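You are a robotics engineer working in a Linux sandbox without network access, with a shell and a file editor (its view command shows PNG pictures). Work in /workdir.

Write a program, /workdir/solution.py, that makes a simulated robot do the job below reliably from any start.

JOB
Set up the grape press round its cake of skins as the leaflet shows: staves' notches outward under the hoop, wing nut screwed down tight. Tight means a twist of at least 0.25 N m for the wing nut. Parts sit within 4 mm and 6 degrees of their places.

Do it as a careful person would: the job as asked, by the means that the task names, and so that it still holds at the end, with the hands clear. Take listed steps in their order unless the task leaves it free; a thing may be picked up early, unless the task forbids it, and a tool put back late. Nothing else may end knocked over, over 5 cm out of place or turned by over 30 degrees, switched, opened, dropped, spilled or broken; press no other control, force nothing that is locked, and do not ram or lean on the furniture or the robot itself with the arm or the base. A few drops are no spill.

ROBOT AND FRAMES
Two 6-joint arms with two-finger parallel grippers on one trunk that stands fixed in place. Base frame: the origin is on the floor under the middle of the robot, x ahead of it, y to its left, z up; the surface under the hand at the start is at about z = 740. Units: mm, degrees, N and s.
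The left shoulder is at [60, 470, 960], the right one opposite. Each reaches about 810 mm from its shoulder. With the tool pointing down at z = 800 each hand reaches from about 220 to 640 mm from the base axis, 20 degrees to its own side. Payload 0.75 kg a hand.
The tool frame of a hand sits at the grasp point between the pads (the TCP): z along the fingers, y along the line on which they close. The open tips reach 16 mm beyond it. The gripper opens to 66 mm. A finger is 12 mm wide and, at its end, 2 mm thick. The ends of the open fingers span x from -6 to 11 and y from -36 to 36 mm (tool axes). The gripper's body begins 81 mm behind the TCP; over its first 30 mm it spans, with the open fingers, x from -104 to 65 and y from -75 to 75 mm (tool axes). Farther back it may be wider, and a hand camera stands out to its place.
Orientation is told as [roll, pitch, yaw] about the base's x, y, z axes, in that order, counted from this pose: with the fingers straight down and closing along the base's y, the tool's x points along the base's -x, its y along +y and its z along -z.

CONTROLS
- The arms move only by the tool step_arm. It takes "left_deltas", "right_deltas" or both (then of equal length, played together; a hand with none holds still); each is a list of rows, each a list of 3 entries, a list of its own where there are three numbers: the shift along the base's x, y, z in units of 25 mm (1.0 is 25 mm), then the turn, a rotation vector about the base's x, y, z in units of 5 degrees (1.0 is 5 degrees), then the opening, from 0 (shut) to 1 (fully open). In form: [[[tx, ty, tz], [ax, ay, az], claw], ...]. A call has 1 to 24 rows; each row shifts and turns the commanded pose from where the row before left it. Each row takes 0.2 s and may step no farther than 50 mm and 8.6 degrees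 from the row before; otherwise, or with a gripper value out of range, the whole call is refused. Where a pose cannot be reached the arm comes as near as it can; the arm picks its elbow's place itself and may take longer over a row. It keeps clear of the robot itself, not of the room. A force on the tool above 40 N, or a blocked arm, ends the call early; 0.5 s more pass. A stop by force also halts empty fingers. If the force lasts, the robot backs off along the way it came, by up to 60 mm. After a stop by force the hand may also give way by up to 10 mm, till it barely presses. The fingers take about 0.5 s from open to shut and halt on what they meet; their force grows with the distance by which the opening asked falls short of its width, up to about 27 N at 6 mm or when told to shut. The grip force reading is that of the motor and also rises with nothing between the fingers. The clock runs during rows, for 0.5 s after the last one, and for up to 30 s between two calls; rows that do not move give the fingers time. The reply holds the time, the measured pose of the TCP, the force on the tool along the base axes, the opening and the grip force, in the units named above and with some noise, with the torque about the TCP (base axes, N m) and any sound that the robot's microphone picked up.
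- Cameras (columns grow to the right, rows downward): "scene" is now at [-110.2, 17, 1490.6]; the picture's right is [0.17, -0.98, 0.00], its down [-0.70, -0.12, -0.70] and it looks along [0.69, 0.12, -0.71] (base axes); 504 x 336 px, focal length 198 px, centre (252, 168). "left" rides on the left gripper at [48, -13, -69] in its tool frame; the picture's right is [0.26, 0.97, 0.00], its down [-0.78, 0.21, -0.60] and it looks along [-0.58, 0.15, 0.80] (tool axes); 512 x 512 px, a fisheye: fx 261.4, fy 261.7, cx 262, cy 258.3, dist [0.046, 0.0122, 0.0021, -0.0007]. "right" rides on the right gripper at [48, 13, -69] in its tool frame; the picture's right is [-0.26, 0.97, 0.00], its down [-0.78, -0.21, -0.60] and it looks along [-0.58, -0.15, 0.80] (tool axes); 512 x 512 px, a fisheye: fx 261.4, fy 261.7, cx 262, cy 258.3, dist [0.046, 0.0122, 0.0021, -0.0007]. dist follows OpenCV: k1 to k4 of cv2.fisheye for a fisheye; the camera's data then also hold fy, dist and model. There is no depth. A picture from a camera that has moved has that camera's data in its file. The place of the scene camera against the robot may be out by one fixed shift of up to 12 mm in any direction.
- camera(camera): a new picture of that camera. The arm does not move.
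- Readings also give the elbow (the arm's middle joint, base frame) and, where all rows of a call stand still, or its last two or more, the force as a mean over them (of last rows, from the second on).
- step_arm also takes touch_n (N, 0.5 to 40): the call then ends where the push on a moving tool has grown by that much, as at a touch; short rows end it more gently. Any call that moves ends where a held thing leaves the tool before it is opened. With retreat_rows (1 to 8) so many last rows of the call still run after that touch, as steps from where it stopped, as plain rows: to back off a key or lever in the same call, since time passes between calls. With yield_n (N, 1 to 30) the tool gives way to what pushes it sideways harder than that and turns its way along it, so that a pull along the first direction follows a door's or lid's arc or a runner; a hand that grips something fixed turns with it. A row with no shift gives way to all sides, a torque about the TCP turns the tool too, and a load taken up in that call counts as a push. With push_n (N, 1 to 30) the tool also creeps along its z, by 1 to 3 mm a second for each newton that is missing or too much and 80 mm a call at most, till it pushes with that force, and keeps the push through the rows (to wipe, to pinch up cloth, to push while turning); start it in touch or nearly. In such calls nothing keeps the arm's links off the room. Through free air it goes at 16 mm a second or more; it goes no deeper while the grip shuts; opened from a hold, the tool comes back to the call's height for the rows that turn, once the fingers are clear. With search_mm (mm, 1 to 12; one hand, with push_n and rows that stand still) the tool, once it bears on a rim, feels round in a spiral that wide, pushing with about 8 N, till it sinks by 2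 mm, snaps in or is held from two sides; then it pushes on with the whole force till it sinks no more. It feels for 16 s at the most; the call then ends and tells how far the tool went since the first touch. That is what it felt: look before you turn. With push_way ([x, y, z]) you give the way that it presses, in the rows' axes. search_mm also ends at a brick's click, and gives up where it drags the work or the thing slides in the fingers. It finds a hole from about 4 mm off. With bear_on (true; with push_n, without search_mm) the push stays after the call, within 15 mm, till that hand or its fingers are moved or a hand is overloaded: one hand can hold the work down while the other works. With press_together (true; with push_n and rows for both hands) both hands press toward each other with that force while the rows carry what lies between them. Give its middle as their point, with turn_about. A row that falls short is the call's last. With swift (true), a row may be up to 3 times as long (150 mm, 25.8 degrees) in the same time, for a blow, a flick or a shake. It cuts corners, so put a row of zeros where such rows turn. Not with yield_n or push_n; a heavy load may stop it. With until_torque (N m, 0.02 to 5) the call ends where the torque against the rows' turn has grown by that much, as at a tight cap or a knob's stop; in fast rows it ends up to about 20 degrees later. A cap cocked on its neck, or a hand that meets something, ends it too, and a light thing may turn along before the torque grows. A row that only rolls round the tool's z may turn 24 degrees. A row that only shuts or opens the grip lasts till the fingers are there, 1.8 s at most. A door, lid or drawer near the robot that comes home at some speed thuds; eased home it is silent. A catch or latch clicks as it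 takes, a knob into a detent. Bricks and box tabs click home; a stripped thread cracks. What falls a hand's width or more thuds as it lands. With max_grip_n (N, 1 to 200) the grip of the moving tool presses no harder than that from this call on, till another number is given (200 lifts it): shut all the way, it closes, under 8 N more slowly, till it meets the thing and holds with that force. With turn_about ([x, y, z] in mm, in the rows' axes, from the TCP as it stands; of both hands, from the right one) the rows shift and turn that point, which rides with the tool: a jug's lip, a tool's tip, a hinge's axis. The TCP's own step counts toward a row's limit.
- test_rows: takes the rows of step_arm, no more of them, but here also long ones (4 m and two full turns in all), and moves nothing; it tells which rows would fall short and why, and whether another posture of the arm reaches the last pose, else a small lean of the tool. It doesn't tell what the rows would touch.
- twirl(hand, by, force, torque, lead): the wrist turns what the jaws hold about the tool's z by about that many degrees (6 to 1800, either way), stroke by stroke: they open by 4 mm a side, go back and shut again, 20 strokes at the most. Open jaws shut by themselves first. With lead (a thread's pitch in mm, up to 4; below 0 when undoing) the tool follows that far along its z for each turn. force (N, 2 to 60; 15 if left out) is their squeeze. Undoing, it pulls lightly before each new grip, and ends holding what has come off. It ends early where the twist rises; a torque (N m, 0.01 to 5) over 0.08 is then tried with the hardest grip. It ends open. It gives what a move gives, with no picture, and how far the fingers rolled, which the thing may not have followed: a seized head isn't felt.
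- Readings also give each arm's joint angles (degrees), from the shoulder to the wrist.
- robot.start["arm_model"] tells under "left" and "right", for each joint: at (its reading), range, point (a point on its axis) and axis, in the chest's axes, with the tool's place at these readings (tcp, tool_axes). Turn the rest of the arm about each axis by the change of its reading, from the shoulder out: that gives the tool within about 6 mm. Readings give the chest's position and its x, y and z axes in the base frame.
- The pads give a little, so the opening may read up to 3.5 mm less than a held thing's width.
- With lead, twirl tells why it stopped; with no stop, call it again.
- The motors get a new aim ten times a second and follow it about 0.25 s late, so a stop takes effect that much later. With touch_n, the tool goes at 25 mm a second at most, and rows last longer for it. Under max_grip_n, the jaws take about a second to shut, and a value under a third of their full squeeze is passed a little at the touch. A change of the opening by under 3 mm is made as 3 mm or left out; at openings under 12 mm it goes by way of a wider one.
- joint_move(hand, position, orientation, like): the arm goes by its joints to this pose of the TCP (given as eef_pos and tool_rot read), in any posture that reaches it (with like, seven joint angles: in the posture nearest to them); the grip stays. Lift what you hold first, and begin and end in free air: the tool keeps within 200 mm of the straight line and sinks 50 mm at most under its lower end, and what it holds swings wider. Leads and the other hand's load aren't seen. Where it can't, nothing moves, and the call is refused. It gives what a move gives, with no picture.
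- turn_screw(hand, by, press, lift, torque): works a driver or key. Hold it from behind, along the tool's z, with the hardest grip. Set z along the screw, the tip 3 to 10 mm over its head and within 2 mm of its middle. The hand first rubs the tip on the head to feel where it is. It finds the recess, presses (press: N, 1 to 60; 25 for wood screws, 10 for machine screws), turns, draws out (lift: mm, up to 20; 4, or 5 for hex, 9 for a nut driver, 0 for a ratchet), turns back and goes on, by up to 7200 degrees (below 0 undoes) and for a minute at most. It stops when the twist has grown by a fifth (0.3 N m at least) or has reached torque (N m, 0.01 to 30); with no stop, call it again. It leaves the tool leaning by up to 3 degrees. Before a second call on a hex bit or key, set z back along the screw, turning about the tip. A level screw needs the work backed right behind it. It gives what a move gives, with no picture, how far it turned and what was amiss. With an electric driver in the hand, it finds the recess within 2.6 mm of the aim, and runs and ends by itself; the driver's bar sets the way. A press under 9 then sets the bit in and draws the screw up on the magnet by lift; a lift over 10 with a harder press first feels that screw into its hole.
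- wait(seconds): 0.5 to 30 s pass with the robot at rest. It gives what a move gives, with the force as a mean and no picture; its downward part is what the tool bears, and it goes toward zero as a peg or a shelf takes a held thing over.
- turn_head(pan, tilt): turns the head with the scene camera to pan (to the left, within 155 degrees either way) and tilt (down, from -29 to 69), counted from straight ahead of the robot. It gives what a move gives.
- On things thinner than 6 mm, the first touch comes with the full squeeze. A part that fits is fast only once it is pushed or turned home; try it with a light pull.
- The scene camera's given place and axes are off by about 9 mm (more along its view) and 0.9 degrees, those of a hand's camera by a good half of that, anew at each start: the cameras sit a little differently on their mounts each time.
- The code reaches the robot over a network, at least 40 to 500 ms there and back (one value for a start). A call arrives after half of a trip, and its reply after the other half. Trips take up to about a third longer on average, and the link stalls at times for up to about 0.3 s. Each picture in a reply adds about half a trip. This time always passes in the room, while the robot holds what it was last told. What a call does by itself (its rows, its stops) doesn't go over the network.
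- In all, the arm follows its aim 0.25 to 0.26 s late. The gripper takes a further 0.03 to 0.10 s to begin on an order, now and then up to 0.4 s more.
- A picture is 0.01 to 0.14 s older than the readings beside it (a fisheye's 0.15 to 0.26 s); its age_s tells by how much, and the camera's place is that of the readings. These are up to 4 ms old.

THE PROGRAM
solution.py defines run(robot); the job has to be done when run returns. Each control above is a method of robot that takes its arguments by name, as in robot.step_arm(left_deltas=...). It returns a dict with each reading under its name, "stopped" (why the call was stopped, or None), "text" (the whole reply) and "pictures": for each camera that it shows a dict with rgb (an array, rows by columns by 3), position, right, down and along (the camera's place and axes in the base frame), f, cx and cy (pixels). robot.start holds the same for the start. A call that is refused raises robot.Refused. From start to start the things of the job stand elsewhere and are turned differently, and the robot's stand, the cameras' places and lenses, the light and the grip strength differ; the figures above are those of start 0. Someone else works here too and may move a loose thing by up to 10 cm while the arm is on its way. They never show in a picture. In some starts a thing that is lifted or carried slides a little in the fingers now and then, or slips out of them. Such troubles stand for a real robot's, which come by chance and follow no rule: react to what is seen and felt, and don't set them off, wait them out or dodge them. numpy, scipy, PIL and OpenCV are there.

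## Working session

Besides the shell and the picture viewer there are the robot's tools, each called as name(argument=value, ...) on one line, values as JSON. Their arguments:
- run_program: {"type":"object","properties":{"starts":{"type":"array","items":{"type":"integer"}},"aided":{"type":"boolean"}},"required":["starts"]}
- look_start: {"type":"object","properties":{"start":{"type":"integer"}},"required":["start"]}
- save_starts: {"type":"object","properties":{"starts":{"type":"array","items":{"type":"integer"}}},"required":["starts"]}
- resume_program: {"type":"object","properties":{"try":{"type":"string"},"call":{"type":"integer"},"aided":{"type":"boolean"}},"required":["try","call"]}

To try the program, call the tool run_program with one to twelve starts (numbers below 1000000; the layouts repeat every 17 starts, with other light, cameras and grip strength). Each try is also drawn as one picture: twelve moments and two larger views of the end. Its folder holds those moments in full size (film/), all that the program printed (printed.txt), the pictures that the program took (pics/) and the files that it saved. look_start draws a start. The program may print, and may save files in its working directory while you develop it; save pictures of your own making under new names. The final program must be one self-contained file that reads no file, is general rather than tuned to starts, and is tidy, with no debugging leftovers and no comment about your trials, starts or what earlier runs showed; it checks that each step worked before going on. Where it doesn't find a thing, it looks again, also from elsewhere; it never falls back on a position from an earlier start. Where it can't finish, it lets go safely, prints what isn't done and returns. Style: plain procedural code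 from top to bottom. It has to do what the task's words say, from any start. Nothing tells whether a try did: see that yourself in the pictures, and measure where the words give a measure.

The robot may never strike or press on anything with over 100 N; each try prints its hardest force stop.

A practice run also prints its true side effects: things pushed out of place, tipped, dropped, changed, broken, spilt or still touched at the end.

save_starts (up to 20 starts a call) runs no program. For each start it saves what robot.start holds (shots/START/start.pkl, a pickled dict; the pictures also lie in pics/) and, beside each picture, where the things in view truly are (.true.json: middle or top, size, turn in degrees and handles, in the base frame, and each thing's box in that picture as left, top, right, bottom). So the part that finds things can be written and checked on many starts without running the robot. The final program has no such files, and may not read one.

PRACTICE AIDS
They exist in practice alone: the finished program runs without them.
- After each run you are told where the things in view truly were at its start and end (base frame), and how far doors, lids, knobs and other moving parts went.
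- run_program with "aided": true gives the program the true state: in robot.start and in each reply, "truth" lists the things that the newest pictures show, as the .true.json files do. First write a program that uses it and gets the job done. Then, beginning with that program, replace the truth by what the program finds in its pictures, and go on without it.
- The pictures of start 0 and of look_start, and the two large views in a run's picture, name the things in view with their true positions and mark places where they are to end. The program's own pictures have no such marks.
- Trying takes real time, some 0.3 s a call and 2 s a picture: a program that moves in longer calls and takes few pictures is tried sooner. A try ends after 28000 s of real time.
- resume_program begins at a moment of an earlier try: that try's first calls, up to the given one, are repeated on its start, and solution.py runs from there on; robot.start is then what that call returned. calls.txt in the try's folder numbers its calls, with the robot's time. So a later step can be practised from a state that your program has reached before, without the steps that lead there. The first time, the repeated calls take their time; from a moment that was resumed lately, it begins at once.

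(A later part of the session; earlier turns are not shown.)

```bash
cd /workdir; ls; wc -l src/*.py dev/*.py
```

```text
dev
pics
runs
shots
solution.py
src
start0
tmp
    73 src/a_poses.py
   154 src/b_shapes.py
   157 src/c_filter.py
   480 src/d_vision.py
   118 src/e_motion.py
   125 src/f_clear.py
   153 src/g_plan.py
   122 src/h_look.py
    83 src/i_handle.py
    11 src/z_run.py
    19 dev/bl.py
     7 dev/build.py
    70 dev/bundle.py
    26 dev/cal0.py
    34 dev/camfit.py
    45 dev/fing.py
    96 dev/fit.py
    23 dev/fr0.py
    24 dev/fr1.py
    20 dev/g0.py
    40 dev/h.py
    13 dev/j0.py
    23 dev/j1.py
    20 dev/k0.py
    41 dev/lf.py
   125 dev/lib.py
    17 dev/m0.py
    14 dev/mont.py
    34 dev/pl.py
     8 dev/pv.py
    42 dev/rec.py
    29 dev/shapes.py
     9 dev/show.py
    15 dev/show2.py
    27 dev/st.py
     9 dev/st2.py
    15 dev/sv.py
     9 dev/t1.py
    14 dev/t2.py
    14 dev/t3.py
    16 dev/t4.py
    13 dev/t_survey.py
    29 dev/ti.py
     9 dev/tr.py
    11 dev/v1.py
    11 dev/v2.py
    11 dev/v3.py
    15 dev/v4.py
   122 dev/vis.py
  2595 total
```

```bash
cd /workdir; cat src/a_poses.py src/b_shapes.py src/c_filter.py
```

```text
"""Sets up the grape press: staves, hoop, boards, blocks, plate and wing nut.

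The hand cameras find the parts by fitting their shapes to the pictures. One
Kalman filter keeps the parts' places together with the errors of the arms'
joints and of the cameras' mounts. Units are mm, degrees and N.
"""
import itertools
from types import SimpleNamespace

import cv2
import numpy as np
from numpy.linalg import inv, norm, solve

TABLE = 740.0
TABLE_AREA = (170, 950, -720, 720)
UP = np.array([0.0, 0.0, 1.0])
world = SimpleNamespace()


# ------------------------------------------------------------------ poses

def pose(shift=(0, 0, 0), turn=(0, 0, 0)):
    """A 4 x 4 pose from a position and a rotation vector."""
    T = np.eye(4)
    T[:3, :3] = cv2.Rodrigues(np.radians(np.asarray(turn, float)))[0]
    T[:3, 3] = shift
    return T


def spin(x=0.0, y=0.0, z=0.0):
    return pose(turn=(x, y, z))


def nudge(twist):
    return pose(twist[:3], twist[3:])


def gap(T):
    """The position and rotation vector of a pose: the inverse of nudge."""
    w = np.array([T[2, 1] - T[1, 2], T[0, 2] - T[2, 0], T[1, 0] - T[0, 1]]) / 2
    if norm(w) < 1e-3 and np.trace(T[:3, :3]) > 0:
        return np.r_[T[:3, 3], np.degrees(w)]
    return np.r_[T[:3, 3], np.degrees(cv2.Rodrigues(T[:3, :3])[0].ravel())]


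def apply(T, points):
    return np.asarray(points, float) @ T[:3, :3].T + T[:3, 3]


def moved(T, shift):
    return pose(shift) @ T


def raised(T, height):
    return moved(T, height * UP)


def heading(v):
    return np.degrees(np.arctan2(v[1], v[0]))


def wrap(angle, period=360):
    return (angle + period / 2) % period - period / 2


def between(A, B, share):
    """The pose that lies this share of the straight way from A to B."""
    return A @ nudge(share * gap(inv(A) @ B))


def pointing(place, azimuth, lean=0.0, roll=0.0):
    """A tool pose whose fingers lean from straight down toward the azimuth."""
    return pose(place, (0, 0, azimuth)) @ spin(y=-lean) @ spin(z=roll) @ spin(y=180)


# ------------------------------------------------------------------ shapes

ON_EDGE = spin(x=90)
SLOT_RADIUS, SLOT_FLOOR, SLOT_TOP = 61.5, 26.0, 41.3
CAKE_TOP, SPINDLE_TOP = 98.0, 201.0


def polygon(apothem, sides):
    a = (np.arange(sides) + 0.5) * 2 * np.pi / sides
    return apothem / np.cos(np.pi / sides) * np.c_[np.cos(a), np.sin(a)]


def circle(radius, sides=32):
    return polygon(radius * (1 + np.cos(np.pi / sides)) / 2, sides)


def rect(x0, x1, y0, y1):
    y0, y1 = sorted((y0, y1))
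    return np.array([[x0, y0], [x1, y0], [x1, y1], [x0, y1]], float)


def prism(bottom, z0, z1, stuff="", top=None, holes=(), frame=np.eye(4)):
    """A convex solid between two outlines, with its planes and its edges."""
    top = bottom if top is None else top
    low = apply(frame, np.c_[bottom, np.full(len(bottom), z0)])
    high = apply(frame, np.c_[top, np.full(len(top), z1)])
    low2, high2 = np.roll(low, -1, 0), np.roll(high, -1, 0)
    side = np.cross(low2 - low, high - low)
    side /= norm(side, axis=1)[:, None]
    up = np.tile(frame[:3, 2], (len(low), 1))
    normals = np.vstack([side, up[0], -up[0]])
    edges = [np.stack([low, low2, side, -up], 1), np.stack([high, high2, side, up], 1),
             np.stack([low, high, side, np.roll(side, 1, 0)], 1)]
    corners = np.vstack([low, high])
    middle = corners.mean(0)
    return SimpleNamespace(
        normals=normals, offsets=(normals * np.vstack([low, high[0], low[0]])).sum(1),
        edges=np.vstack(edges + [hole.edges for hole in holes]), stuff=stuff, holes=holes,
        corners=corners, middle=middle, radius=norm(corners - middle, axis=1).max())


def outside(solid, points):
    """How far the points lie outside the solid, its holes left aside."""
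    return (points @ solid.normals.T - solid.offsets).max(-1)


def skin(solid, spacing):
    """Points spread over the surface of a solid."""
    low, high = np.split(solid.corners, 2)
    layers = np.linspace(0, 1, int(norm(high - low, axis=1).max() / spacing) + 2)
    rings = [low + share * (high - low) for share in layers]
    for cap in (low, high):
        middle = cap.mean(0)
        count = int(norm(cap - middle, axis=1).max() / spacing) + 1
        rings += [middle + share * (cap - middle) for share in np.arange(count) / count]
    points = np.vstack([np.linspace(a, b, int(norm(b - a) / spacing * 1.5) + 2)
                        for ring in rings for a, b in zip(ring, np.roll(ring, -1, 0))])
    for hole in solid.holes:
        points = points[outside(hole, points) > 0.01]
    return points[np.unique(np.round(points / spacing), axis=0, return_index=True)[1]]


def kind(name, solids, rests=(np.eye(4),), turns=360, spacing=5.0):
    """A kind of thing. Rests are the ways it lies; turns is its period in yaw."""
    cloud = np.vstack([skin(solid, spacing) for solid in solids])
    middle = (cloud.min(0) + cloud.max(0)) / 2
    rests = [raised(R, -min(apply(R, s.corners)[:, 2].min() for s in solids)) for R in rests]
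    return SimpleNamespace(
        name=name, solids=solids, stuff=solids[0].stuff, rests=rests, turns=turns, cloud=cloud,
        marks=cloud[::2], middle=middle, radius=norm(cloud - middle, axis=1).max(), grips=[])


def base_solids():
    basin = prism(circle(91.5, 48), SLOT_FLOOR, 39.5, top=circle(98.7, 48))
    slots = [prism(rect(55, 68, -19.2, 19.2), SLOT_FLOOR, SLOT_TOP, frame=spin(z=45 * k))
             for k in range(8)]
    return [prism(circle(95.8, 48), 14.6, 39.5, "red", top=circle(102.3, 48), holes=[basin]),
            prism(polygon(72.3, 8), SLOT_FLOOR, SLOT_TOP, "iron", holes=slots),
            prism(circle(50.6), SLOT_TOP, CAKE_TOP, "cake"),
            prism(circle(7.5, 16), CAKE_TOP, 196.5, "steel"),
            prism(circle(7.5, 16), 196.5, SPINDLE_TOP, "steel", top=circle(6, 16))]


def stave_solids():
    neck = [[-6, 79], [1, 79], [1, 94], [-2.7, 102], [-6, 102]]
    return [prism(rect(-6, 6, -19, 19), 0, 79, "oak"), prism(neck, -19, 19, "oak", frame=ON_EDGE)]


def hoop_solids():
    ring = prism(polygon(67.4, 8), 0, 18, "iron", holes=[prism(polygon(62.6, 8), 0, 18)])
    return [ring] + [prism(rect(67.4, 90.5, -6.7, 6.7), 1, 17, "iron", frame=spin(z=a))
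                     for a in (0, 180)]


def board_solids():
    arc = np.linspace(-1, 1, 17) * np.arccos(0.9 / 52.5)
    notch = prism(rect(0.9, 9.3, -9.3, 9.3), 0, 13)
    return [prism(52.5 * np.c_[np.cos(arc), np.sin(arc)], 0, 13, "pine", holes=[notch]),
            prism(rect(19, 33, -40, 40), 13, 35, "pine"),
            prism(rect(19, 33, 35.7, 40), 35, 41, "pine"),
            prism(rect(19, 33, -35.7, -40), 35, 41, "pine")]


def plate_solids():
    bore = [prism(circle(8.2, 16), 0, 20)]
    return [prism(circle(34), 0, 6, "red", holes=bore),
            prism(circle(17, 24), 6, 20, "red", holes=bore)]


def nut_solids():
    boss = prism(circle(16.1, 24), 0, 19.5, "brass", holes=[prism(circle(8, 16), 0, 19.5)])
    wing = [[14, 2], [30, 12], [30, 34], [20, 34], [14, 18.6]]
    return [boss] + [prism(wing, -4.1, 4.1, "brass", frame=spin(z=a) @ ON_EDGE) for a in (0, 180)]


def fingertips(width):
    """The front wedges of both fingers, in the tool frame."""
    w = width / 2
    return [prism(rect(-16.7, 16.4, s * (w + 3.9), s * (w + 19.1)), -25, 16.7, "finger",
                  top=rect(-1.9, 7.9, s * (w - 0.2), s * (w + 1.5))) for s in (1, -1)]


def finger_roots(width):
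    w = width / 2
    return [solid for s in (1, -1) for solid in (
        prism(rect(-28, 30, s * (w + 5), s * (w + 25)), -46, -25, "root",
              top=rect(-17.5, 21, s * (w + 3.5), s * (w + 20))),
        prism(rect(-28, 30, s * (w + 5), s * (w + 25)), -80, -46, "root"))]


HAND_BODY = [prism(rect(-27, 30, -75, 75), -102, -78), prism(rect(-104, -25, -24, 24), -135, -81),
             prism(rect(28, 65, -25, 25), -90, -63), prism(rect(-32, 32, -32, 32), -235, -100)]

BASE = kind("press base", base_solids(), turns=45, spacing=6)
BASE.rests, BASE.marks = [np.eye(4)], BASE.cloud[norm(BASE.cloud[:, :2], axis=1) > 80]
STAVE = kind("stave", stave_solids(),
             [np.eye(4), spin(y=-90), spin(y=90), spin(x=90), spin(x=-90)])
HOOP = kind("hoop", hoop_solids(), turns=180)
BOARD = kind("half board", board_solids())
BLOCK = kind("block", [prism(rect(-50, 50, -12, 12), 0, 24, "dark")], turns=180)
PLATE = kind("pressure plate", plate_solids(), turns=15)
NUT = kind("wing nut", nut_solids(), turns=180, spacing=4)
RACK_SLOTS = [pose((x, y, 5)) for x in (-78, -26, 26, 78) for y in (-37.5, 37.5)]
RACK_HOLES = [prism(rect(-6.5, 6.5, -19.5, 19.5), 0, 13, frame=slot) for slot in RACK_SLOTS]
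RACK = kind("rack", [prism(rect(-105, 105, -70, 70), 0, 18, "rack", holes=RACK_HOLES)],
            turns=180, spacing=9)
LEAFLET = kind("leaflet", [prism(rect(0, 2, -211, 211), 0, 305, "paper", frame=spin(y=29))],
               spacing=10)
JUG = kind("jug", [prism(circle(47), 0, 183, "blue")], turns=15, spacing=10)
PLATFORM = kind("platform", [prism(rect(-200, 162, -700, 700), 700, 835)], spacing=200)
STOCK = [(LEAFLET, 1), (RACK, 1), (JUG, 1), (HOOP, 1), (PLATE, 1), (NUT, 1),
         (BOARD, 2), (STAVE, 8), (BLOCK, 2)]


# ------------------------------------------------------------------ arm geometry

UPPER_ARM, FOREARM, HAND = np.array([59.6, 0, 300]), 300.0, 199.7
REACH = 597.0
JOINT_LOW = np.array([-120, -100, 15, -110, 10, -168])
JOINT_HIGH = np.array([120, 68, 160, 110, 119, 168])


def joint_frames(arm, q):
    """The frames of the six joints and of the tool at these joint angles."""
    steps = [((0, 0, 0), 2), ((0, 0, 0), 1), (UPPER_ARM, 1), ((0, 0, FOREARM), 2),
             ((0, 0, 0), 1), ((0, 0, 0), 2)]
    frames = [pose(arm.shoulder)]
    for (shift, axis), angle in zip(steps, q * arm.signs):
        frames.append(frames[-1] @ pose(shift, angle * np.eye(3)[axis]))
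    return frames[1:] + [frames[-1] @ pose((0, 0, HAND))]


def tool_at(arm, q):
    return joint_frames(arm, q)[-1]


def wrist_of(arm, T):
    return T[..., :3, 3] - HAND * T[..., :3, 2] - arm.shoulder


def joints_for(arm, T):
    """The joint angles, elbow up, for one tool pose or an array of them."""
    x, y, z = np.moveaxis(wrist_of(arm, T), -1, 0)
    upper, crook = norm(UPPER_ARM), np.arctan2(UPPER_ARM[0], UPPER_ARM[2])
    cosine = (x * x + y * y + z * z - upper ** 2 - FOREARM ** 2) / (2 * upper * FOREARM)
    bend = np.arccos(np.clip(cosine, -1, 1))
    swivel = np.arctan2(y, x)
    lift = np.arctan2(np.hypot(x, y), z) - crook - np.arctan2(
        FOREARM * np.sin(bend), upper + FOREARM * np.cos(bend))
    c, s = np.cos(swivel), np.sin(swivel)
    C, S = np.cos(lift + bend + crook), np.sin(lift + bend + crook)
    forearm = np.stack([np.stack(row, -1) for row in (
        (c * C, s * C, -S), (-s, c, 0 * c), (c * S, s * S, C))], -2)
    M = forearm @ T[..., :3, :3]
    return arm.signs * np.degrees(np.stack([
        swivel, lift, bend + crook, np.arctan2(M[..., 1, 2], M[..., 0, 2]),
        np.arccos(np.clip(M[..., 2, 2], -1, 1)), np.arctan2(M[..., 2, 1], -M[..., 2, 0])], -1))


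def reachable(arm, T, reach=REACH):
    q = joints_for(arm, T) - arm.offsets
    within = ((q > JOINT_LOW) & (q < JOINT_HIGH)).all(-1)
    return within & (norm(wrist_of(arm, T), axis=-1) < reach)


# ------------------------------------------------------------------ what is where

OFFSET_SPREAD = np.array([2.0, 2.0, 3.0, 3.5, 3.5, 3.0])
PLAY_SPREAD = np.array([0.15, 0.25, 0.3, 0.4, 0.4, 0.4])
MOUNT_SPREAD = np.array([3.5, 3.5, 5.0, 0.35, 0.35, 0.35])


def new_unknowns(spread):
    """Adds six unknowns to the filter and gives their place in it."""
    n = len(world.cov)
    world.cov = np.pad(world.cov, (0, 6))
    world.cov[n:, n:] = np.diag(np.square(spread))
    return slice(n, n + 6)


def new_thing(sort, frame, parent=None, spread=np.zeros(6)):
    return SimpleNamespace(at=new_unknowns(spread), kind=sort, frame=frame, parent=parent,
                           misses=0, sightings=0, visits=0, facing=0)


def is_arm(thing):
    return hasattr(thing, "shoulder")


def true_joints(arm):
    return arm.read + arm.offsets + arm.play


def where(thing):
    """The pose of an arm's tool, a camera or a part in the base frame."""
    if is_arm(thing):
        return tool_at(thing, true_joints(thing))
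    return thing.frame if thing.parent is None else where(thing.parent) @ thing.frame


def middle_of(thing):
    return apply(where(thing), thing.kind.middle)


def adjoint(T):
    """Carries a small shift and turn from the frame T to the outer frame."""
    A = np.zeros((6, 6))
    A[:3, :3] = A[3:, 3:] = T[:3, :3]
    A[:3, 3:] = np.radians(np.cross(T[:3, 3], T[:3, :3].T).T)
    return A


def sway(thing):
    """How each unknown of the filter moves the thing, in the base frame."""
    G = np.zeros((6, len(world.cov)))
    if is_arm(thing):
        frames = joint_frames(thing, true_joints(thing))
        axes = [adjoint(F)[:, 3 + axis] for F, axis in zip(frames, (2, 1, 1, 2, 1, 2))]
        G[:, thing.at] = G[:, thing.play_at] = np.transpose(axes) * thing.signs
        return G
    G[:, thing.at] = adjoint(where(thing))
    return G if thing.parent is None else G + sway(thing.parent)


def sway_in_view(thing, camera):
    return adjoint(inv(where(thing))) @ (sway(thing) - sway(camera))


def upright_spread(sort, T, spread):
    """A covariance in the thing's frame from spreads along the base's axes."""
    A = adjoint(inv(T) @ pose(apply(T, sort.middle)))
    return A @ np.diag(np.square(spread)) @ A.T


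def loosen(thing, spread):
    world.cov[thing.at, thing.at] += upright_spread(thing.kind, where(thing), spread)


def put(thing, T, parent, spread):
    """Forgets where the thing was: it is now at about T and goes with the parent."""
    thing.parent, thing.misses = parent, 0
    thing.frame = T if parent is None else inv(where(parent)) @ T
    world.cov[thing.at] = world.cov[:, thing.at] = 0
    loosen(thing, spread)


def absorb(thing, camera, fit):
    """Updates the filter with the fit of a thing to a picture."""
    G = sway_in_view(thing, camera)
    PG = world.cov @ G.T
    gain = PG @ inv(np.eye(6) + fit.weight @ G @ PG)
    change = gain @ (fit.weight @ gap(inv(where(thing)) @ where(camera) @ fit.view) + fit.pull)
    world.cov -= gain @ fit.weight @ PG.T
    world.cov = (world.cov + world.cov.T) / 2
    for arm in world.arms:
        arm.offsets = arm.offsets + change[arm.at]
        arm.play = arm.play + change[arm.play_at]
    for each in world.things + [arm.camera for arm in world.arms]:
        each.frame = each.frame @ nudge(change[each.at])


def fade_play(arm):
    """The part of the joints' errors that goes with the posture fades as the arm moves."""
    keep = 0.97 * np.exp(-norm(arm.read - arm.read_at_picture) / 50)
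    arm.read_at_picture = arm.read
    arm.play = keep * arm.play
    world.cov[arm.play_at] *= keep
    world.cov[:, arm.play_at] *= keep
    world.cov[arm.play_at, arm.play_at] += (1 - keep ** 2) * np.diag(PLAY_SPREAD ** 2)
```

```bash
cd /workdir; cat src/d_vision.py
```

```text
# ------------------------------------------------------------------ pictures

# Red against green, green against blue and brightness, as logarithms and counted
# from the table's colour: mean and spread for each stuff, in light and in shade.
TINTS = {
    "oak": [(0.25, 0.22, -0.55, 0.08, 0.15, 0.6), (0.19, 0.12, -0.1, 0.06, 0.1, 0.4)],
    "dark": [(0.17, 0.02, -0.47, 0.07, 0.12, 0.35), (0.29, 0.3, -1.25, 0.09, 0.18, 0.55)],
    "brass": [(0.06, 0.65, 0.1, 0.08, 0.2, 0.6), (0.17, 0.92, -0.7, 0.08, 0.25, 0.6)],
    "iron": [(-0.06, -0.16, -0.5, 0.06, 0.08, 0.35), (0, -0.08, -1.2, 0.12, 0.16, 0.55)],
    "red": [(0.7, -0.2, -0.4, 0.3, 0.15, 0.7), (0.95, 0, -1.4, 0.25, 0.2, 0.7)],
    "pine": [(0.06, 0.23, 0.05, 0.05, 0.09, 0.55)],
    "cake": [(0.25, -0.42, -0.5, 0.15, 0.15, 0.6)],
    "steel": [(-0.15, -0.25, 0.2, 0.1, 0.12, 0.8)],
    "rack": [(0.1, 0.17, 0.2, 0.05, 0.08, 0.5)],
    "finger": [(-0.15, -0.25, -0.9, 0.12, 0.15, 0.7)],
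    "table": [(0, 0, 0, 0.05, 0.1, 0.6)],
    "paper": [(-0.12, -0.17, 0.8, 0.06, 0.08, 0.3)],
    "blue": [(-0.65, -0.75, -0.3, 0.25, 0.25, 0.7)]}


def pixel(pic, points):
    """Where points of the camera's frame fall in the fisheye picture."""
    r = np.hypot(points[..., 0], points[..., 1]) + 1e-9
    angle = np.arctan2(r, points[..., 2])
    scale = angle * np.polyval(pic.bend, np.minimum(angle, 1.6) ** 2) / r
    return pic.centre + pic.focal * scale[..., None] * points[..., :2]


def sight(pic, uv):
    """The unit rays through these pixels."""
    xy = (uv - pic.centre) / pic.focal
    angle = bent = norm(xy, axis=-1, keepdims=True) + 1e-9
    for _ in range(6):
        angle = bent / np.polyval(pic.bend, angle ** 2)
    return np.concatenate([xy * np.sin(angle) / bent, np.cos(angle)], -1)


def in_picture(pic, uv):
    return ((uv > 3) & (uv < pic.size - 4)).all(-1) & (norm(uv - pic.centre, axis=-1) < 292)


def sample(image, uv):
    flat = uv.astype("f4").reshape(len(uv), -1, 2)
    values = cv2.remap(image, flat[..., 0], flat[..., 1], cv2.INTER_LINEAR,
                       borderMode=cv2.BORDER_REPLICATE)
    return values.reshape(uv.shape[:-1] + image.shape[2:])


def table_colour(pic, tint):
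    grid = np.mgrid[250:650:6, -500:500:6, TABLE:TABLE + 1].reshape(3, -1).T
    uv = pixel(pic, apply(inv(where(pic.camera)), grid))
    colours = sample(tint, uv[in_picture(pic, uv)])
    colours = colours[colours[:, 2] > np.median(colours[:, 2]) - 0.4]
    near = np.abs(colours[:, :2] - np.median(colours[:, :2], 0)).max(1) < 0.07
    return np.median(colours[near], 0)


def take_picture(arm):
    shot = world.robot.camera(camera=arm.side)["pictures"][arm.side]
    rgb = shot["rgb"].astype("f4")
    fade_play(arm)
    pic = SimpleNamespace(
        arm=arm, camera=arm.camera, size=np.array(rgb.shape[1::-1]), maps={},
        centre=np.array([shot["cx"], shot["cy"]]), focal=np.array([shot["f"], shot["fy"]]),
        bend=np.r_[shot["dist"][::-1], 1], smooth=cv2.GaussianBlur(rgb, (0, 0), 0.6),
        hand=fingertips(arm.width + 1) + finger_roots(arm.width))
    logs = np.log(cv2.GaussianBlur(rgb, (0, 0), 0.8) + 3)
    tint = np.dstack([logs[..., 0] - logs[..., 1], logs[..., 1] - logs[..., 2], logs.mean(2)])
    if arm.white is None:
        arm.white = table_colour(pic, tint)
    pic.tint = tint - arm.white
    return pic


def likeness(pic, stuff, blur=0):
    """For each pixel, from 0 to 1, how much its colour is that of the stuff."""
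    if (stuff, blur) not in pic.maps:
        if blur:
            pic.maps[stuff, blur] = cv2.GaussianBlur(likeness(pic, stuff), (0, 0), blur)
        else:
            off = np.min([np.square((pic.tint - tint[:3]) / tint[3:]) @ np.full(3, 1 / 3, "f4")
                          for tint in np.float32(TINTS[stuff])], 0)
            pic.maps[stuff, blur] = 1 / (1 + off * off * off)
    return pic.maps[stuff, blur]


# ------------------------------------------------------------------ fitting shapes

SURE_OF_FACING = 12


def crossing(solid, origin, rays):
    """Where rays enter and leave a convex solid, and the faces that they cross."""
    slope = rays @ solid.normals.T
    t = (solid.offsets - solid.normals @ origin) / np.where(np.abs(slope) < 1e-9, 1e-9, slope)
    enter, leave = np.where(slope < 0, t, -1e9), np.where(slope >= 0, t, 1e9)
    i, j, row = enter.argmax(1), leave.argmin(1), np.arange(len(rays))
    return enter[row, i], leave[row, j], solid.normals[i], -solid.normals[j]


def cast(scene, rays):
    """What the rays meet first among (solids, pose): depth, normal, stuff, index."""
    depth, normal = np.full(len(rays), 1e9), np.zeros((len(rays), 3))
    stuff, owner = np.full(len(rays), "", "U6"), np.full(len(rays), -1)
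    for index, (solids, T) in enumerate(scene):
        origin, local = -T[:3, 3] @ T[:3, :3], rays @ T[:3, :3]
        for solid in solids:
            way = solid.middle - origin
            limit = way @ way - solid.radius ** 2
            hit = np.flatnonzero(local @ way > (np.sqrt(limit) if limit > 0 else -1e9))
            if not len(hit):
                continue
            t, end, face, _ = crossing(solid, origin, local[hit])
            met = (t < end) & (t > 0)
            hit, t, end, face = hit[met], t[met], end[met], face[met]
            for hole in solid.holes:
                enter, leave, _, wall = crossing(hole, origin, local[hit])
                through = (enter <= t + 1e-3) & (leave > t)
                t[through], face[through] = leave[through], wall[through]
            first = t < np.minimum(end, depth[hit]) - 1e-3
            hit = hit[first]
            depth[hit], normal[hit] = t[first], face[first] @ T[:3, :3].T
            stuff[hit], owner[hit] = solid.stuff, index
    return depth, normal, stuff, owner


def outline(pic, solids, T, others, spacing):
    """Points on the visible edges of a shape, with the stuff on their two sides."""
    edges = np.vstack([solid.edges for solid in solids])
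    eye = -T[:3, 3] @ T[:3, :3]
    facing = ((eye - edges[:, :1]) * edges[:, 2:]).sum(2)
    sharp = (edges[:, 2] * edges[:, 3]).sum(1) < 0.9
    used = sharp | (facing.prod(1) < 0)
    edges, sharp = edges[used], sharp[used]
    ends = pixel(pic, apply(T, edges[:, :2]))
    run = np.r_[0, np.cumsum(np.minimum(norm(ends[:, 1] - ends[:, 0], axis=1), 500))]
    marks = np.arange(spacing / 2, run[-1], spacing)
    which = np.searchsorted(run, marks) - 1
    along = edges[which, 1] - edges[which, 0]
    points = edges[which, 0] + ((marks - run[which]) / np.diff(run)[which])[:, None] * along
    uv = pixel(pic, apply(T, points))
    across = (pixel(pic, apply(T, points + 1e-3 * along)) - uv)[:, ::-1] * [-1, 1]
    across /= norm(across, axis=1)[:, None] + 1e-12
    rays = sight(pic, np.vstack([uv - 0.3 * across, uv + 0.3 * across]))
    depth, normal, stuff, owner = [a.reshape((2, len(uv)) + a.shape[1:])
                                   for a in cast([(solids, T)] + others, rays)]
    step = ((normal[0] * normal[1]).sum(1) < 0.9) | (stuff[0] != stuff[1])
    step |= np.abs(depth[0] - depth[1]) > 6
    front = np.abs(depth.min(0) - norm(points - eye, axis=1)) < np.where(sharp[which], 2.5, 12)
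    front &= np.where(depth[0] < depth[1], owner[0], owner[1]) == 0
    seen = step & front & in_picture(pic, uv)
    points, uv = points[seen], uv[seen]
    shifts = np.stack([pixel(pic, apply(T, points + 0.01 * axis)) - uv for axis in np.eye(3)], -1)
    flow = 100 * np.concatenate([shifts, np.radians(np.cross(points[:, None], shifts))], -1)
    return SimpleNamespace(points=points, uv=uv, across=across[seen], flow=flow,
                           stuff=stuff[:, seen], own=owner[:, seen] == 0)


def contrast(pic, rim, twists, blur):
    """For each small move of the shape, how well its outline encloses its colours."""
    score = np.zeros(len(twists))
    for stuff in set(rim.stuff[rim.own].tolist()):
        side = (rim.stuff[1] == stuff) * 1.0 - (rim.stuff[0] == stuff)
        border = side != 0
        if border.any():
            uv = rim.uv[border] + np.moveaxis(rim.flow[border] @ twists.T, 2, 0)
            inward = rim.across[border] * side[border, None] * (1.5 + 0.7 * blur)
            image = likeness(pic, stuff, blur)
            gain = (sample(image, uv + inward) - sample(image, uv - inward)).sum(1)
            score += gain * (0.4 if stuff in ("iron", "steel") else 1)
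    return score


def edge_peaks(pic, rim, reach):
    """The picture's edges across each outline point: offsets and credibilities."""
    s = np.arange(-reach - 1, reach + 1.01, 0.5)
    line = rim.uv[:, None] + s[:, None] * rim.across[:, None]
    aside = 1.2 * rim.across[:, None, ::-1] * [1, -1]
    colour = sum(sample(pic.smooth, line + k * aside) for k in (-1, 0, 1)) / 3
    change, level = colour[:, 4:] - colour[:, :-4], (colour[:, 4:] + colour[:, :-4]) / 2 + 12
    length = norm(level, axis=2)
    plain = (change * level).sum(2) / length
    size = np.sqrt(np.maximum(9 * np.square(change).sum(2) - 8 * plain ** 2, 0))
    before, here, after = size[:, :-2], size[:, 1:-1], size[:, 2:]
    peak = (here > before) & (here >= after)
    offset = s[3:-3] + peak * 0.25 * (before - after) / np.minimum(before - 2 * here + after, -1e-9)
    credit = peak * np.clip((here / length[:, 1:-1] - 0.03) / 0.15, 0, 1)
    for stuff in set(rim.stuff[rim.own].tolist()):
        for side, sign in ((0, -1), (1, 1)):
            mine = (rim.stuff[side] == stuff) & rim.own[side]
            if mine.any():
                spot, inward = line[mine, 3:-3], sign * rim.across[mine, None]
                inner = sample(likeness(pic, stuff), spot + 2 * inward)
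                outer = sample(likeness(pic, stuff), spot - 2.5 * inward)
                outer *= (rim.stuff[1 - side, mine] != stuff)[:, None]
                credit[mine] *= (0.15 + 0.85 * inner) * (1 - 0.7 * outer)
    return offset, credit


def rough_fit(pic, solids, T, cov, others):
    """Samples poses round T and keeps those that enclose the right colours."""
    twist, spread = np.zeros(6), cov
    for _ in range(6):
        rim = outline(pic, solids, T @ nudge(twist), others, 7)
        if len(rim.uv) < 6:
            break
        doubt = np.sqrt(np.einsum("pij,jk,pik->", rim.flow, spread, rim.flow) / len(rim.uv))
        if doubt < 2.5:
            break
        tries = world.dice.standard_normal((600, 6)) @ np.linalg.cholesky(spread).T
        score = contrast(pic, rim, tries, 5 if doubt > 16 else 3 if doubt > 7 else 1.5)
        score -= 0.15 * ((twist + tries) @ inv(cov) * (twist + tries)).sum(1)
        best = tries[np.argsort(-score)[:20]]
        twist, spread = twist + best.mean(0), 1.5 * np.cov(best.T) + 0.03 * spread
    return twist


def fit_shape(pic, solids, T, cov, others, front=-1e9):
    """Fits a shape that is expected at T, in the camera's frame, to the picture's edges."""
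    cov = cov + 1e-4 * np.eye(6)
    twist = rough_fit(pic, solids, T, cov, others)
    for blurs in ((3, 2, 1.4), (1.4, 1, 0.7)):
        rim = outline(pic, solids, T @ nudge(twist), others, 3)
        if len(rim.uv) < 15:
            return None
        offset, credit = edge_peaks(pic, rim, int(2.5 * blurs[0]) + 1)
        credit *= rim.points[:, 2:] > front
        slope, step = (rim.across[:, :, None] * rim.flow).sum(1), np.zeros(6)
        for blur in np.repeat(blurs, 3):
            odds = credit * np.exp(-0.5 * np.square((offset - (slope @ step)[:, None]) / blur))
            total = odds.sum(1) + 1e-9
            trust, error = total / (total + 0.12), (odds * offset).sum(1) / total
            weight = slope.T @ (slope * trust[:, None]) / max(blur, 1) ** 2
            pull = slope.T @ (trust * error) / max(blur, 1) ** 2
            step = solve(weight + inv(cov), pull - solve(cov, twist))
        twist, pull = twist + step, pull - weight @ step
    moved_uv = rim.uv + rim.flow @ step
    fill = np.zeros(rim.own.shape)
    for side, sign in ((0, -1), (1, 1)):
        for stuff in set(rim.stuff[side, rim.own[side]].tolist()):
            inner = sample(likeness(pic, stuff), moved_uv + 1.5 * sign * rim.across)
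            fill[side] += inner * (rim.stuff[side] == stuff)
    damping = inv(np.eye(6) + 0.02 * weight)
    enclosed = contrast(pic, rim, step[None], 0)[0]
    return SimpleNamespace(
        weight=damping @ weight, pull=damping @ pull, count=len(trust), view=T @ nudge(twist),
        edges=trust.mean(), fill=fill[rim.own].mean(),
        merit=(trust - 0.4).sum() + enclosed / 2)


def occluders(pic, sort, T, leaving=None):
    """The hand and the known things that may overlap a thing at T in the picture."""
    to_camera = inv(where(pic.camera))
    scene = [(pic.hand, inv(pic.camera.frame))]
    way = apply(to_camera @ T, sort.middle)
    for thing in world.things:
        if thing is not leaving:
            view = to_camera @ where(thing)
            other = apply(view, thing.kind.middle)
            span = sort.radius / norm(way) + thing.kind.radius / norm(other)
            if norm(way / norm(way) - other / norm(other)) < 1.2 * span:
                scene.append((thing.kind.solids, view))
    return scene


def fit_thing(pic, thing, variant=np.eye(4)):
    T = where(thing)
    G = adjoint(inv(variant)) @ sway_in_view(thing, pic.camera)
    return fit_shape(pic, thing.kind.solids, inv(where(pic.camera)) @ T @ variant,
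                     G @ world.cov @ G.T, occluders(pic, thing.kind, T, thing))


def convincing(fit, edges=0.46):
    return fit is not None and fit.edges > edges and fit.fill > 0.45


def check_facing(pic, stave, fit):
    """Weighs the fit of a stave against its half turns, and turns it if one fits better."""
    axes = np.eye(3) if abs(where(stave)[2, 2]) < 0.5 else [UP]
    flips = [pose(STAVE.middle, 180 * axis) @ pose(-STAVE.middle) for axis in axes]
    rivals = [(fit_thing(pic, stave, flip), flip) for flip in flips]
    rival, flip = max(rivals, key=lambda entry: entry[0].merit if entry[0] else 0)
    stave.facing += fit.merit - (rival.merit if rival else 0)
    if stave.facing >= 0:
        return fit
    put(stave, where(stave) @ flip, stave.parent, [3, 3, 0.5, 0.5, 0.5, 3])
    stave.facing = -stave.facing
    return fit_thing(pic, stave)


def track(pic, thing):
    """Fits a known thing to the picture and, if it is there, updates the filter."""
    fit = fit_thing(pic, thing)
    if thing.kind is STAVE and convincing(fit) and thing.facing < 3 * SURE_OF_FACING:
        fit = check_facing(pic, thing, fit)
    if not convincing(fit):
        return False
    absorb(thing, pic.camera, fit)
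    thing.misses, thing.sightings = 0, thing.sightings + 1
    return True


def calibrate_mount(pic):
    """Finds how the camera sits on the hand from where it sees the fingertips."""
    tips = SimpleNamespace(frame=np.eye(4), parent=pic.arm, at=new_unknowns(np.zeros(6)))
    G = sway_in_view(tips, pic.camera)
    fits = [fit_shape(pic, fingertips(pic.arm.width), inv(pic.camera.frame),
                      G @ world.cov @ G.T, [], front=-20) for _ in range(3)]
    absorb(tips, pic.camera, max(fits, key=lambda fit: fit.merit))


# ------------------------------------------------------------------ finding things

def unexplained(pic, stuff, leaving):
    """The likeness to a stuff, made neutral where the hand and known things are."""
    image = likeness(pic, stuff, 1).copy()
    to_camera = inv(where(pic.camera))
    scene = [(thing.kind.solids, to_camera @ where(thing)) for thing in world.things
             if thing is not leaving]
    mask = np.zeros(image.shape, "u1")
    for solids, T in scene + [(pic.hand, inv(pic.camera.frame))]:
        for solid in solids:
            if solid.stuff == "rack" and stuff == "oak":
                continue
            points = apply(T, np.linspace(solid.edges[:, 0], solid.edges[:, 1], 6).reshape(-1, 3))
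            points = points[points[:, 2] > 0]
            if len(points):
                cv2.fillConvexPoly(mask, cv2.convexHull(pixel(pic, points).astype("i4")), 1)
    image[cv2.dilate(mask, np.ones((3, 3))) > 0] = 0.25
    return image


def candidates(pic, sort, rest, area, leaving=None):
    """Places on the table where the colours suggest a thing of this kind."""
    cell = max(3.0, sort.radius / 25)
    xs, ys = np.arange(area[0], area[1], cell), np.arange(area[2], area[3], cell)
    middle = apply(rest, sort.middle) * [1, 1, 0]
    body = apply(rest, sort.marks) - middle
    levels = np.quantile(body[:, 2], [0.15, 0.4, 0.65, 0.9])
    layer_of = np.abs(body[:, 2:] - levels).argmin(1)
    image, to_camera = unexplained(pic, sort.stuff, leaving), inv(where(pic.camera))
    layers = []
    for level in levels:
        grid = np.stack(np.meshgrid(xs, ys, [TABLE + level], indexing="ij"), -1)[:, :, 0]
        uv = pixel(pic, apply(to_camera, grid))
        layers.append(np.where(in_picture(pic, uv), sample(image, uv), 0.1).astype("f4"))
    half = int(sort.radius / cell) + 2
    yaws = np.arange(0, sort.turns, 15)
    scores = np.zeros((len(yaws), len(xs), len(ys)), "f4")
    for score, yaw in zip(scores, yaws):
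        cells = np.round(apply(spin(z=yaw), body)[:, :2] / cell).astype(int) + half
        for k, layer in enumerate(layers):
            kernel = np.zeros((2 * half + 1,) * 2, "f4")
            np.add.at(kernel, tuple(cells[layer_of == k].T), 1 / len(body))
            score += cv2.filter2D(layer, -1, kernel, borderType=cv2.BORDER_CONSTANT)
    best = scores.max(0)
    peaks = np.argwhere((best == cv2.dilate(best, np.ones((9, 9)))) & (best > 0.42))
    return [(best[i, j], pose((xs[i], ys[j], TABLE), (0, 0, yaws[scores[:, i, j].argmax()]))
             @ moved(rest, -middle)) for i, j in peaks]


def best_turn(pic, sort, T, spread, leaving=None):
    """Tries a thing near T at all yaws, and gives the best fit of all."""
    to_camera, others = inv(where(pic.camera)), occluders(pic, sort, T, leaving)
    axis = pose(apply(T, sort.middle))
    step = max(30, sort.turns / 8) if sort.turns > 45 else 15
    tries = []
    for yaw in np.arange(0, sort.turns, step):
        turned = axis @ spin(z=yaw) @ inv(axis) @ T
        cov = upright_spread(sort, turned, np.r_[spread[:5], step / 3]) + 1e-4 * np.eye(6)
        rim = outline(pic, sort.solids, to_camera @ turned, others, 5)
        if len(rim.uv) >= 10:
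            twists = world.dice.standard_normal((300, 6)) @ np.linalg.cholesky(cov).T
            tries.append((contrast(pic, rim, twists, 1.5).max(), turned, cov))
    tries.sort(key=lambda entry: -entry[0])
    fits = [fit_shape(pic, sort.solids, to_camera @ turned, cov, others)
            for _, turned, cov in tries[:4]]
    return max(filter(None, fits), key=lambda fit: fit.merit, default=None)


def overlaps(sort, T, thing):
    points = apply(inv(where(thing)) @ T, sort.cloud[::5])
    return any((outside(solid, points) < -2).mean() > 0.15 for solid in thing.kind.solids)


def seek(pic, sort, wanted):
    """Adds up to so many new things of this kind that the picture shows."""
    camera, area = where(pic.camera), (world.table_edge, *TABLE_AREA[1:])
    places = sorted(((score - 0.1 * (rest is not sort.rests[0]), T) for rest in sort.rests
                     for score, T in candidates(pic, sort, rest, area)
                     if norm(T[:3, 3] - camera[:3, 3]) < range_of(sort)), key=lambda p: -p[0])
    doubt = max(5, sort.radius / 12)
    fits = [best_turn(pic, sort, T, np.array([doubt, doubt, 2, 0.7, 0.7, 8]))
            for _, T in places[:2 * wanted + 3]]
    for fit in sorted((fit for fit in fits if convincing(fit, 0.56)), key=lambda fit: -fit.merit):
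        T = camera @ fit.view
        on_table = apply(T, sort.middle)[0] > world.table_edge
        if wanted and on_table and not any(overlaps(sort, T, thing) for thing in world.things):
            thing = new_thing(sort, T)
            world.things.append(thing)
            put(thing, resting(sort, T), None, [1.6 * doubt, 1.6 * doubt, 0.3, 0.2, 0.2, 4])
            if track(pic, thing):
                wanted -= 1
            else:
                world.things.pop()


def range_of(sort):
    """How far off a thing of this kind can still be made out."""
    return 380 + 2.5 * sort.radius + 300 * (sort is JUG)


def resting(sort, T):
    """The pose nearest to T in which the thing lies squarely on the table."""
    rest = max(sort.rests, key=lambda R: R[2, :3] @ T[2, :3])
    level = spin(z=heading((T @ inv(rest))[:3, 0])) @ rest
    shift = apply(T, sort.middle) - apply(level, sort.middle)
    return moved(level, (shift[0], shift[1], TABLE))


def find_base(pic):
    """Finds the press base anywhere in the picture, even with an uncalibrated arm."""
    base = world.base
    places = sorted(candidates(pic, BASE, np.eye(4), TABLE_AREA, base), key=lambda p: -p[0])
    fits = [best_turn(pic, BASE, T, np.array([10, 10, 15, 3, 3, 8]), base) for _, T in places[:2]]
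    fit = max(filter(convincing, fits), key=lambda fit: fit.merit, default=None)
    if fit is None:
        return False
    T = where(pic.camera) @ fit.view
    yaw = heading((inv(where(base)) @ T)[:3, 0])
    fit.view = fit.view @ spin(z=wrap(yaw, 45) - yaw)
    fit.weight, fit.pull = np.diag([0.1, 0.1, 0.1, 1, 1, 1]), np.zeros(6)
    absorb(base, pic.camera, fit)
    return track(pic, base)


def note_table_edge(pic):
    """Adds to the evidence for where, ahead of the robot, the table's colour begins."""
    grid = np.moveaxis(np.mgrid[130:430:3, -450:450:10, TABLE:TABLE + 1][..., 0], 0, -1)
    uv = pixel(pic, apply(inv(where(pic.camera)), grid))
    seen = in_picture(pic, uv)
    world.edge_votes += np.array([seen * (sample(likeness(pic, "table"), uv) > 0.5), seen]).sum(2)
    share = world.edge_votes[0] / (world.edge_votes[1] + 20)
    world.table_edge = grid[np.argmax(share > 0.45 * share.max()), 0, 0]


def in_sight(pic, thing, farthest):
    """The share of a thing that the picture should show."""
    T = where(thing)
    points = apply(inv(where(pic.camera)) @ T, thing.kind.cloud[::len(thing.kind.cloud) // 40])
    distance = norm(points, axis=1)
    framed = in_picture(pic, pixel(pic, points)) & (distance < farthest)
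    if not framed.any():
        return 0.0
    depth = cast(occluders(pic, thing.kind, T, thing), points / distance[:, None])[0]
    return (framed & (depth > distance - 3)).mean()


def things_of(sort):
    return [thing for thing in world.things if thing.kind is sort]


def take_stock(pic):
    """Follows the known things in a picture, drops those that are gone, and seeks the missing."""
    eye = where(pic.camera)[:3, 3]
    for thing in sorted(world.things, key=lambda thing: norm(middle_of(thing) - eye)):
        if thing.kind is BASE or thing.parent is not None:
            continue
        share = in_sight(pic, thing, range_of(thing.kind))
        if share > 0.4 and not track(pic, thing) and share > 0.7:
            thing.misses += 1
            if thing.misses >= min(thing.sightings, 2):
                world.things.remove(thing)
    note_table_edge(pic)
    for sort, count in STOCK:
        missing = count - sum(thing.sightings > 1 for thing in things_of(sort))
        if missing > 0:
            seek(pic, sort, missing)
```

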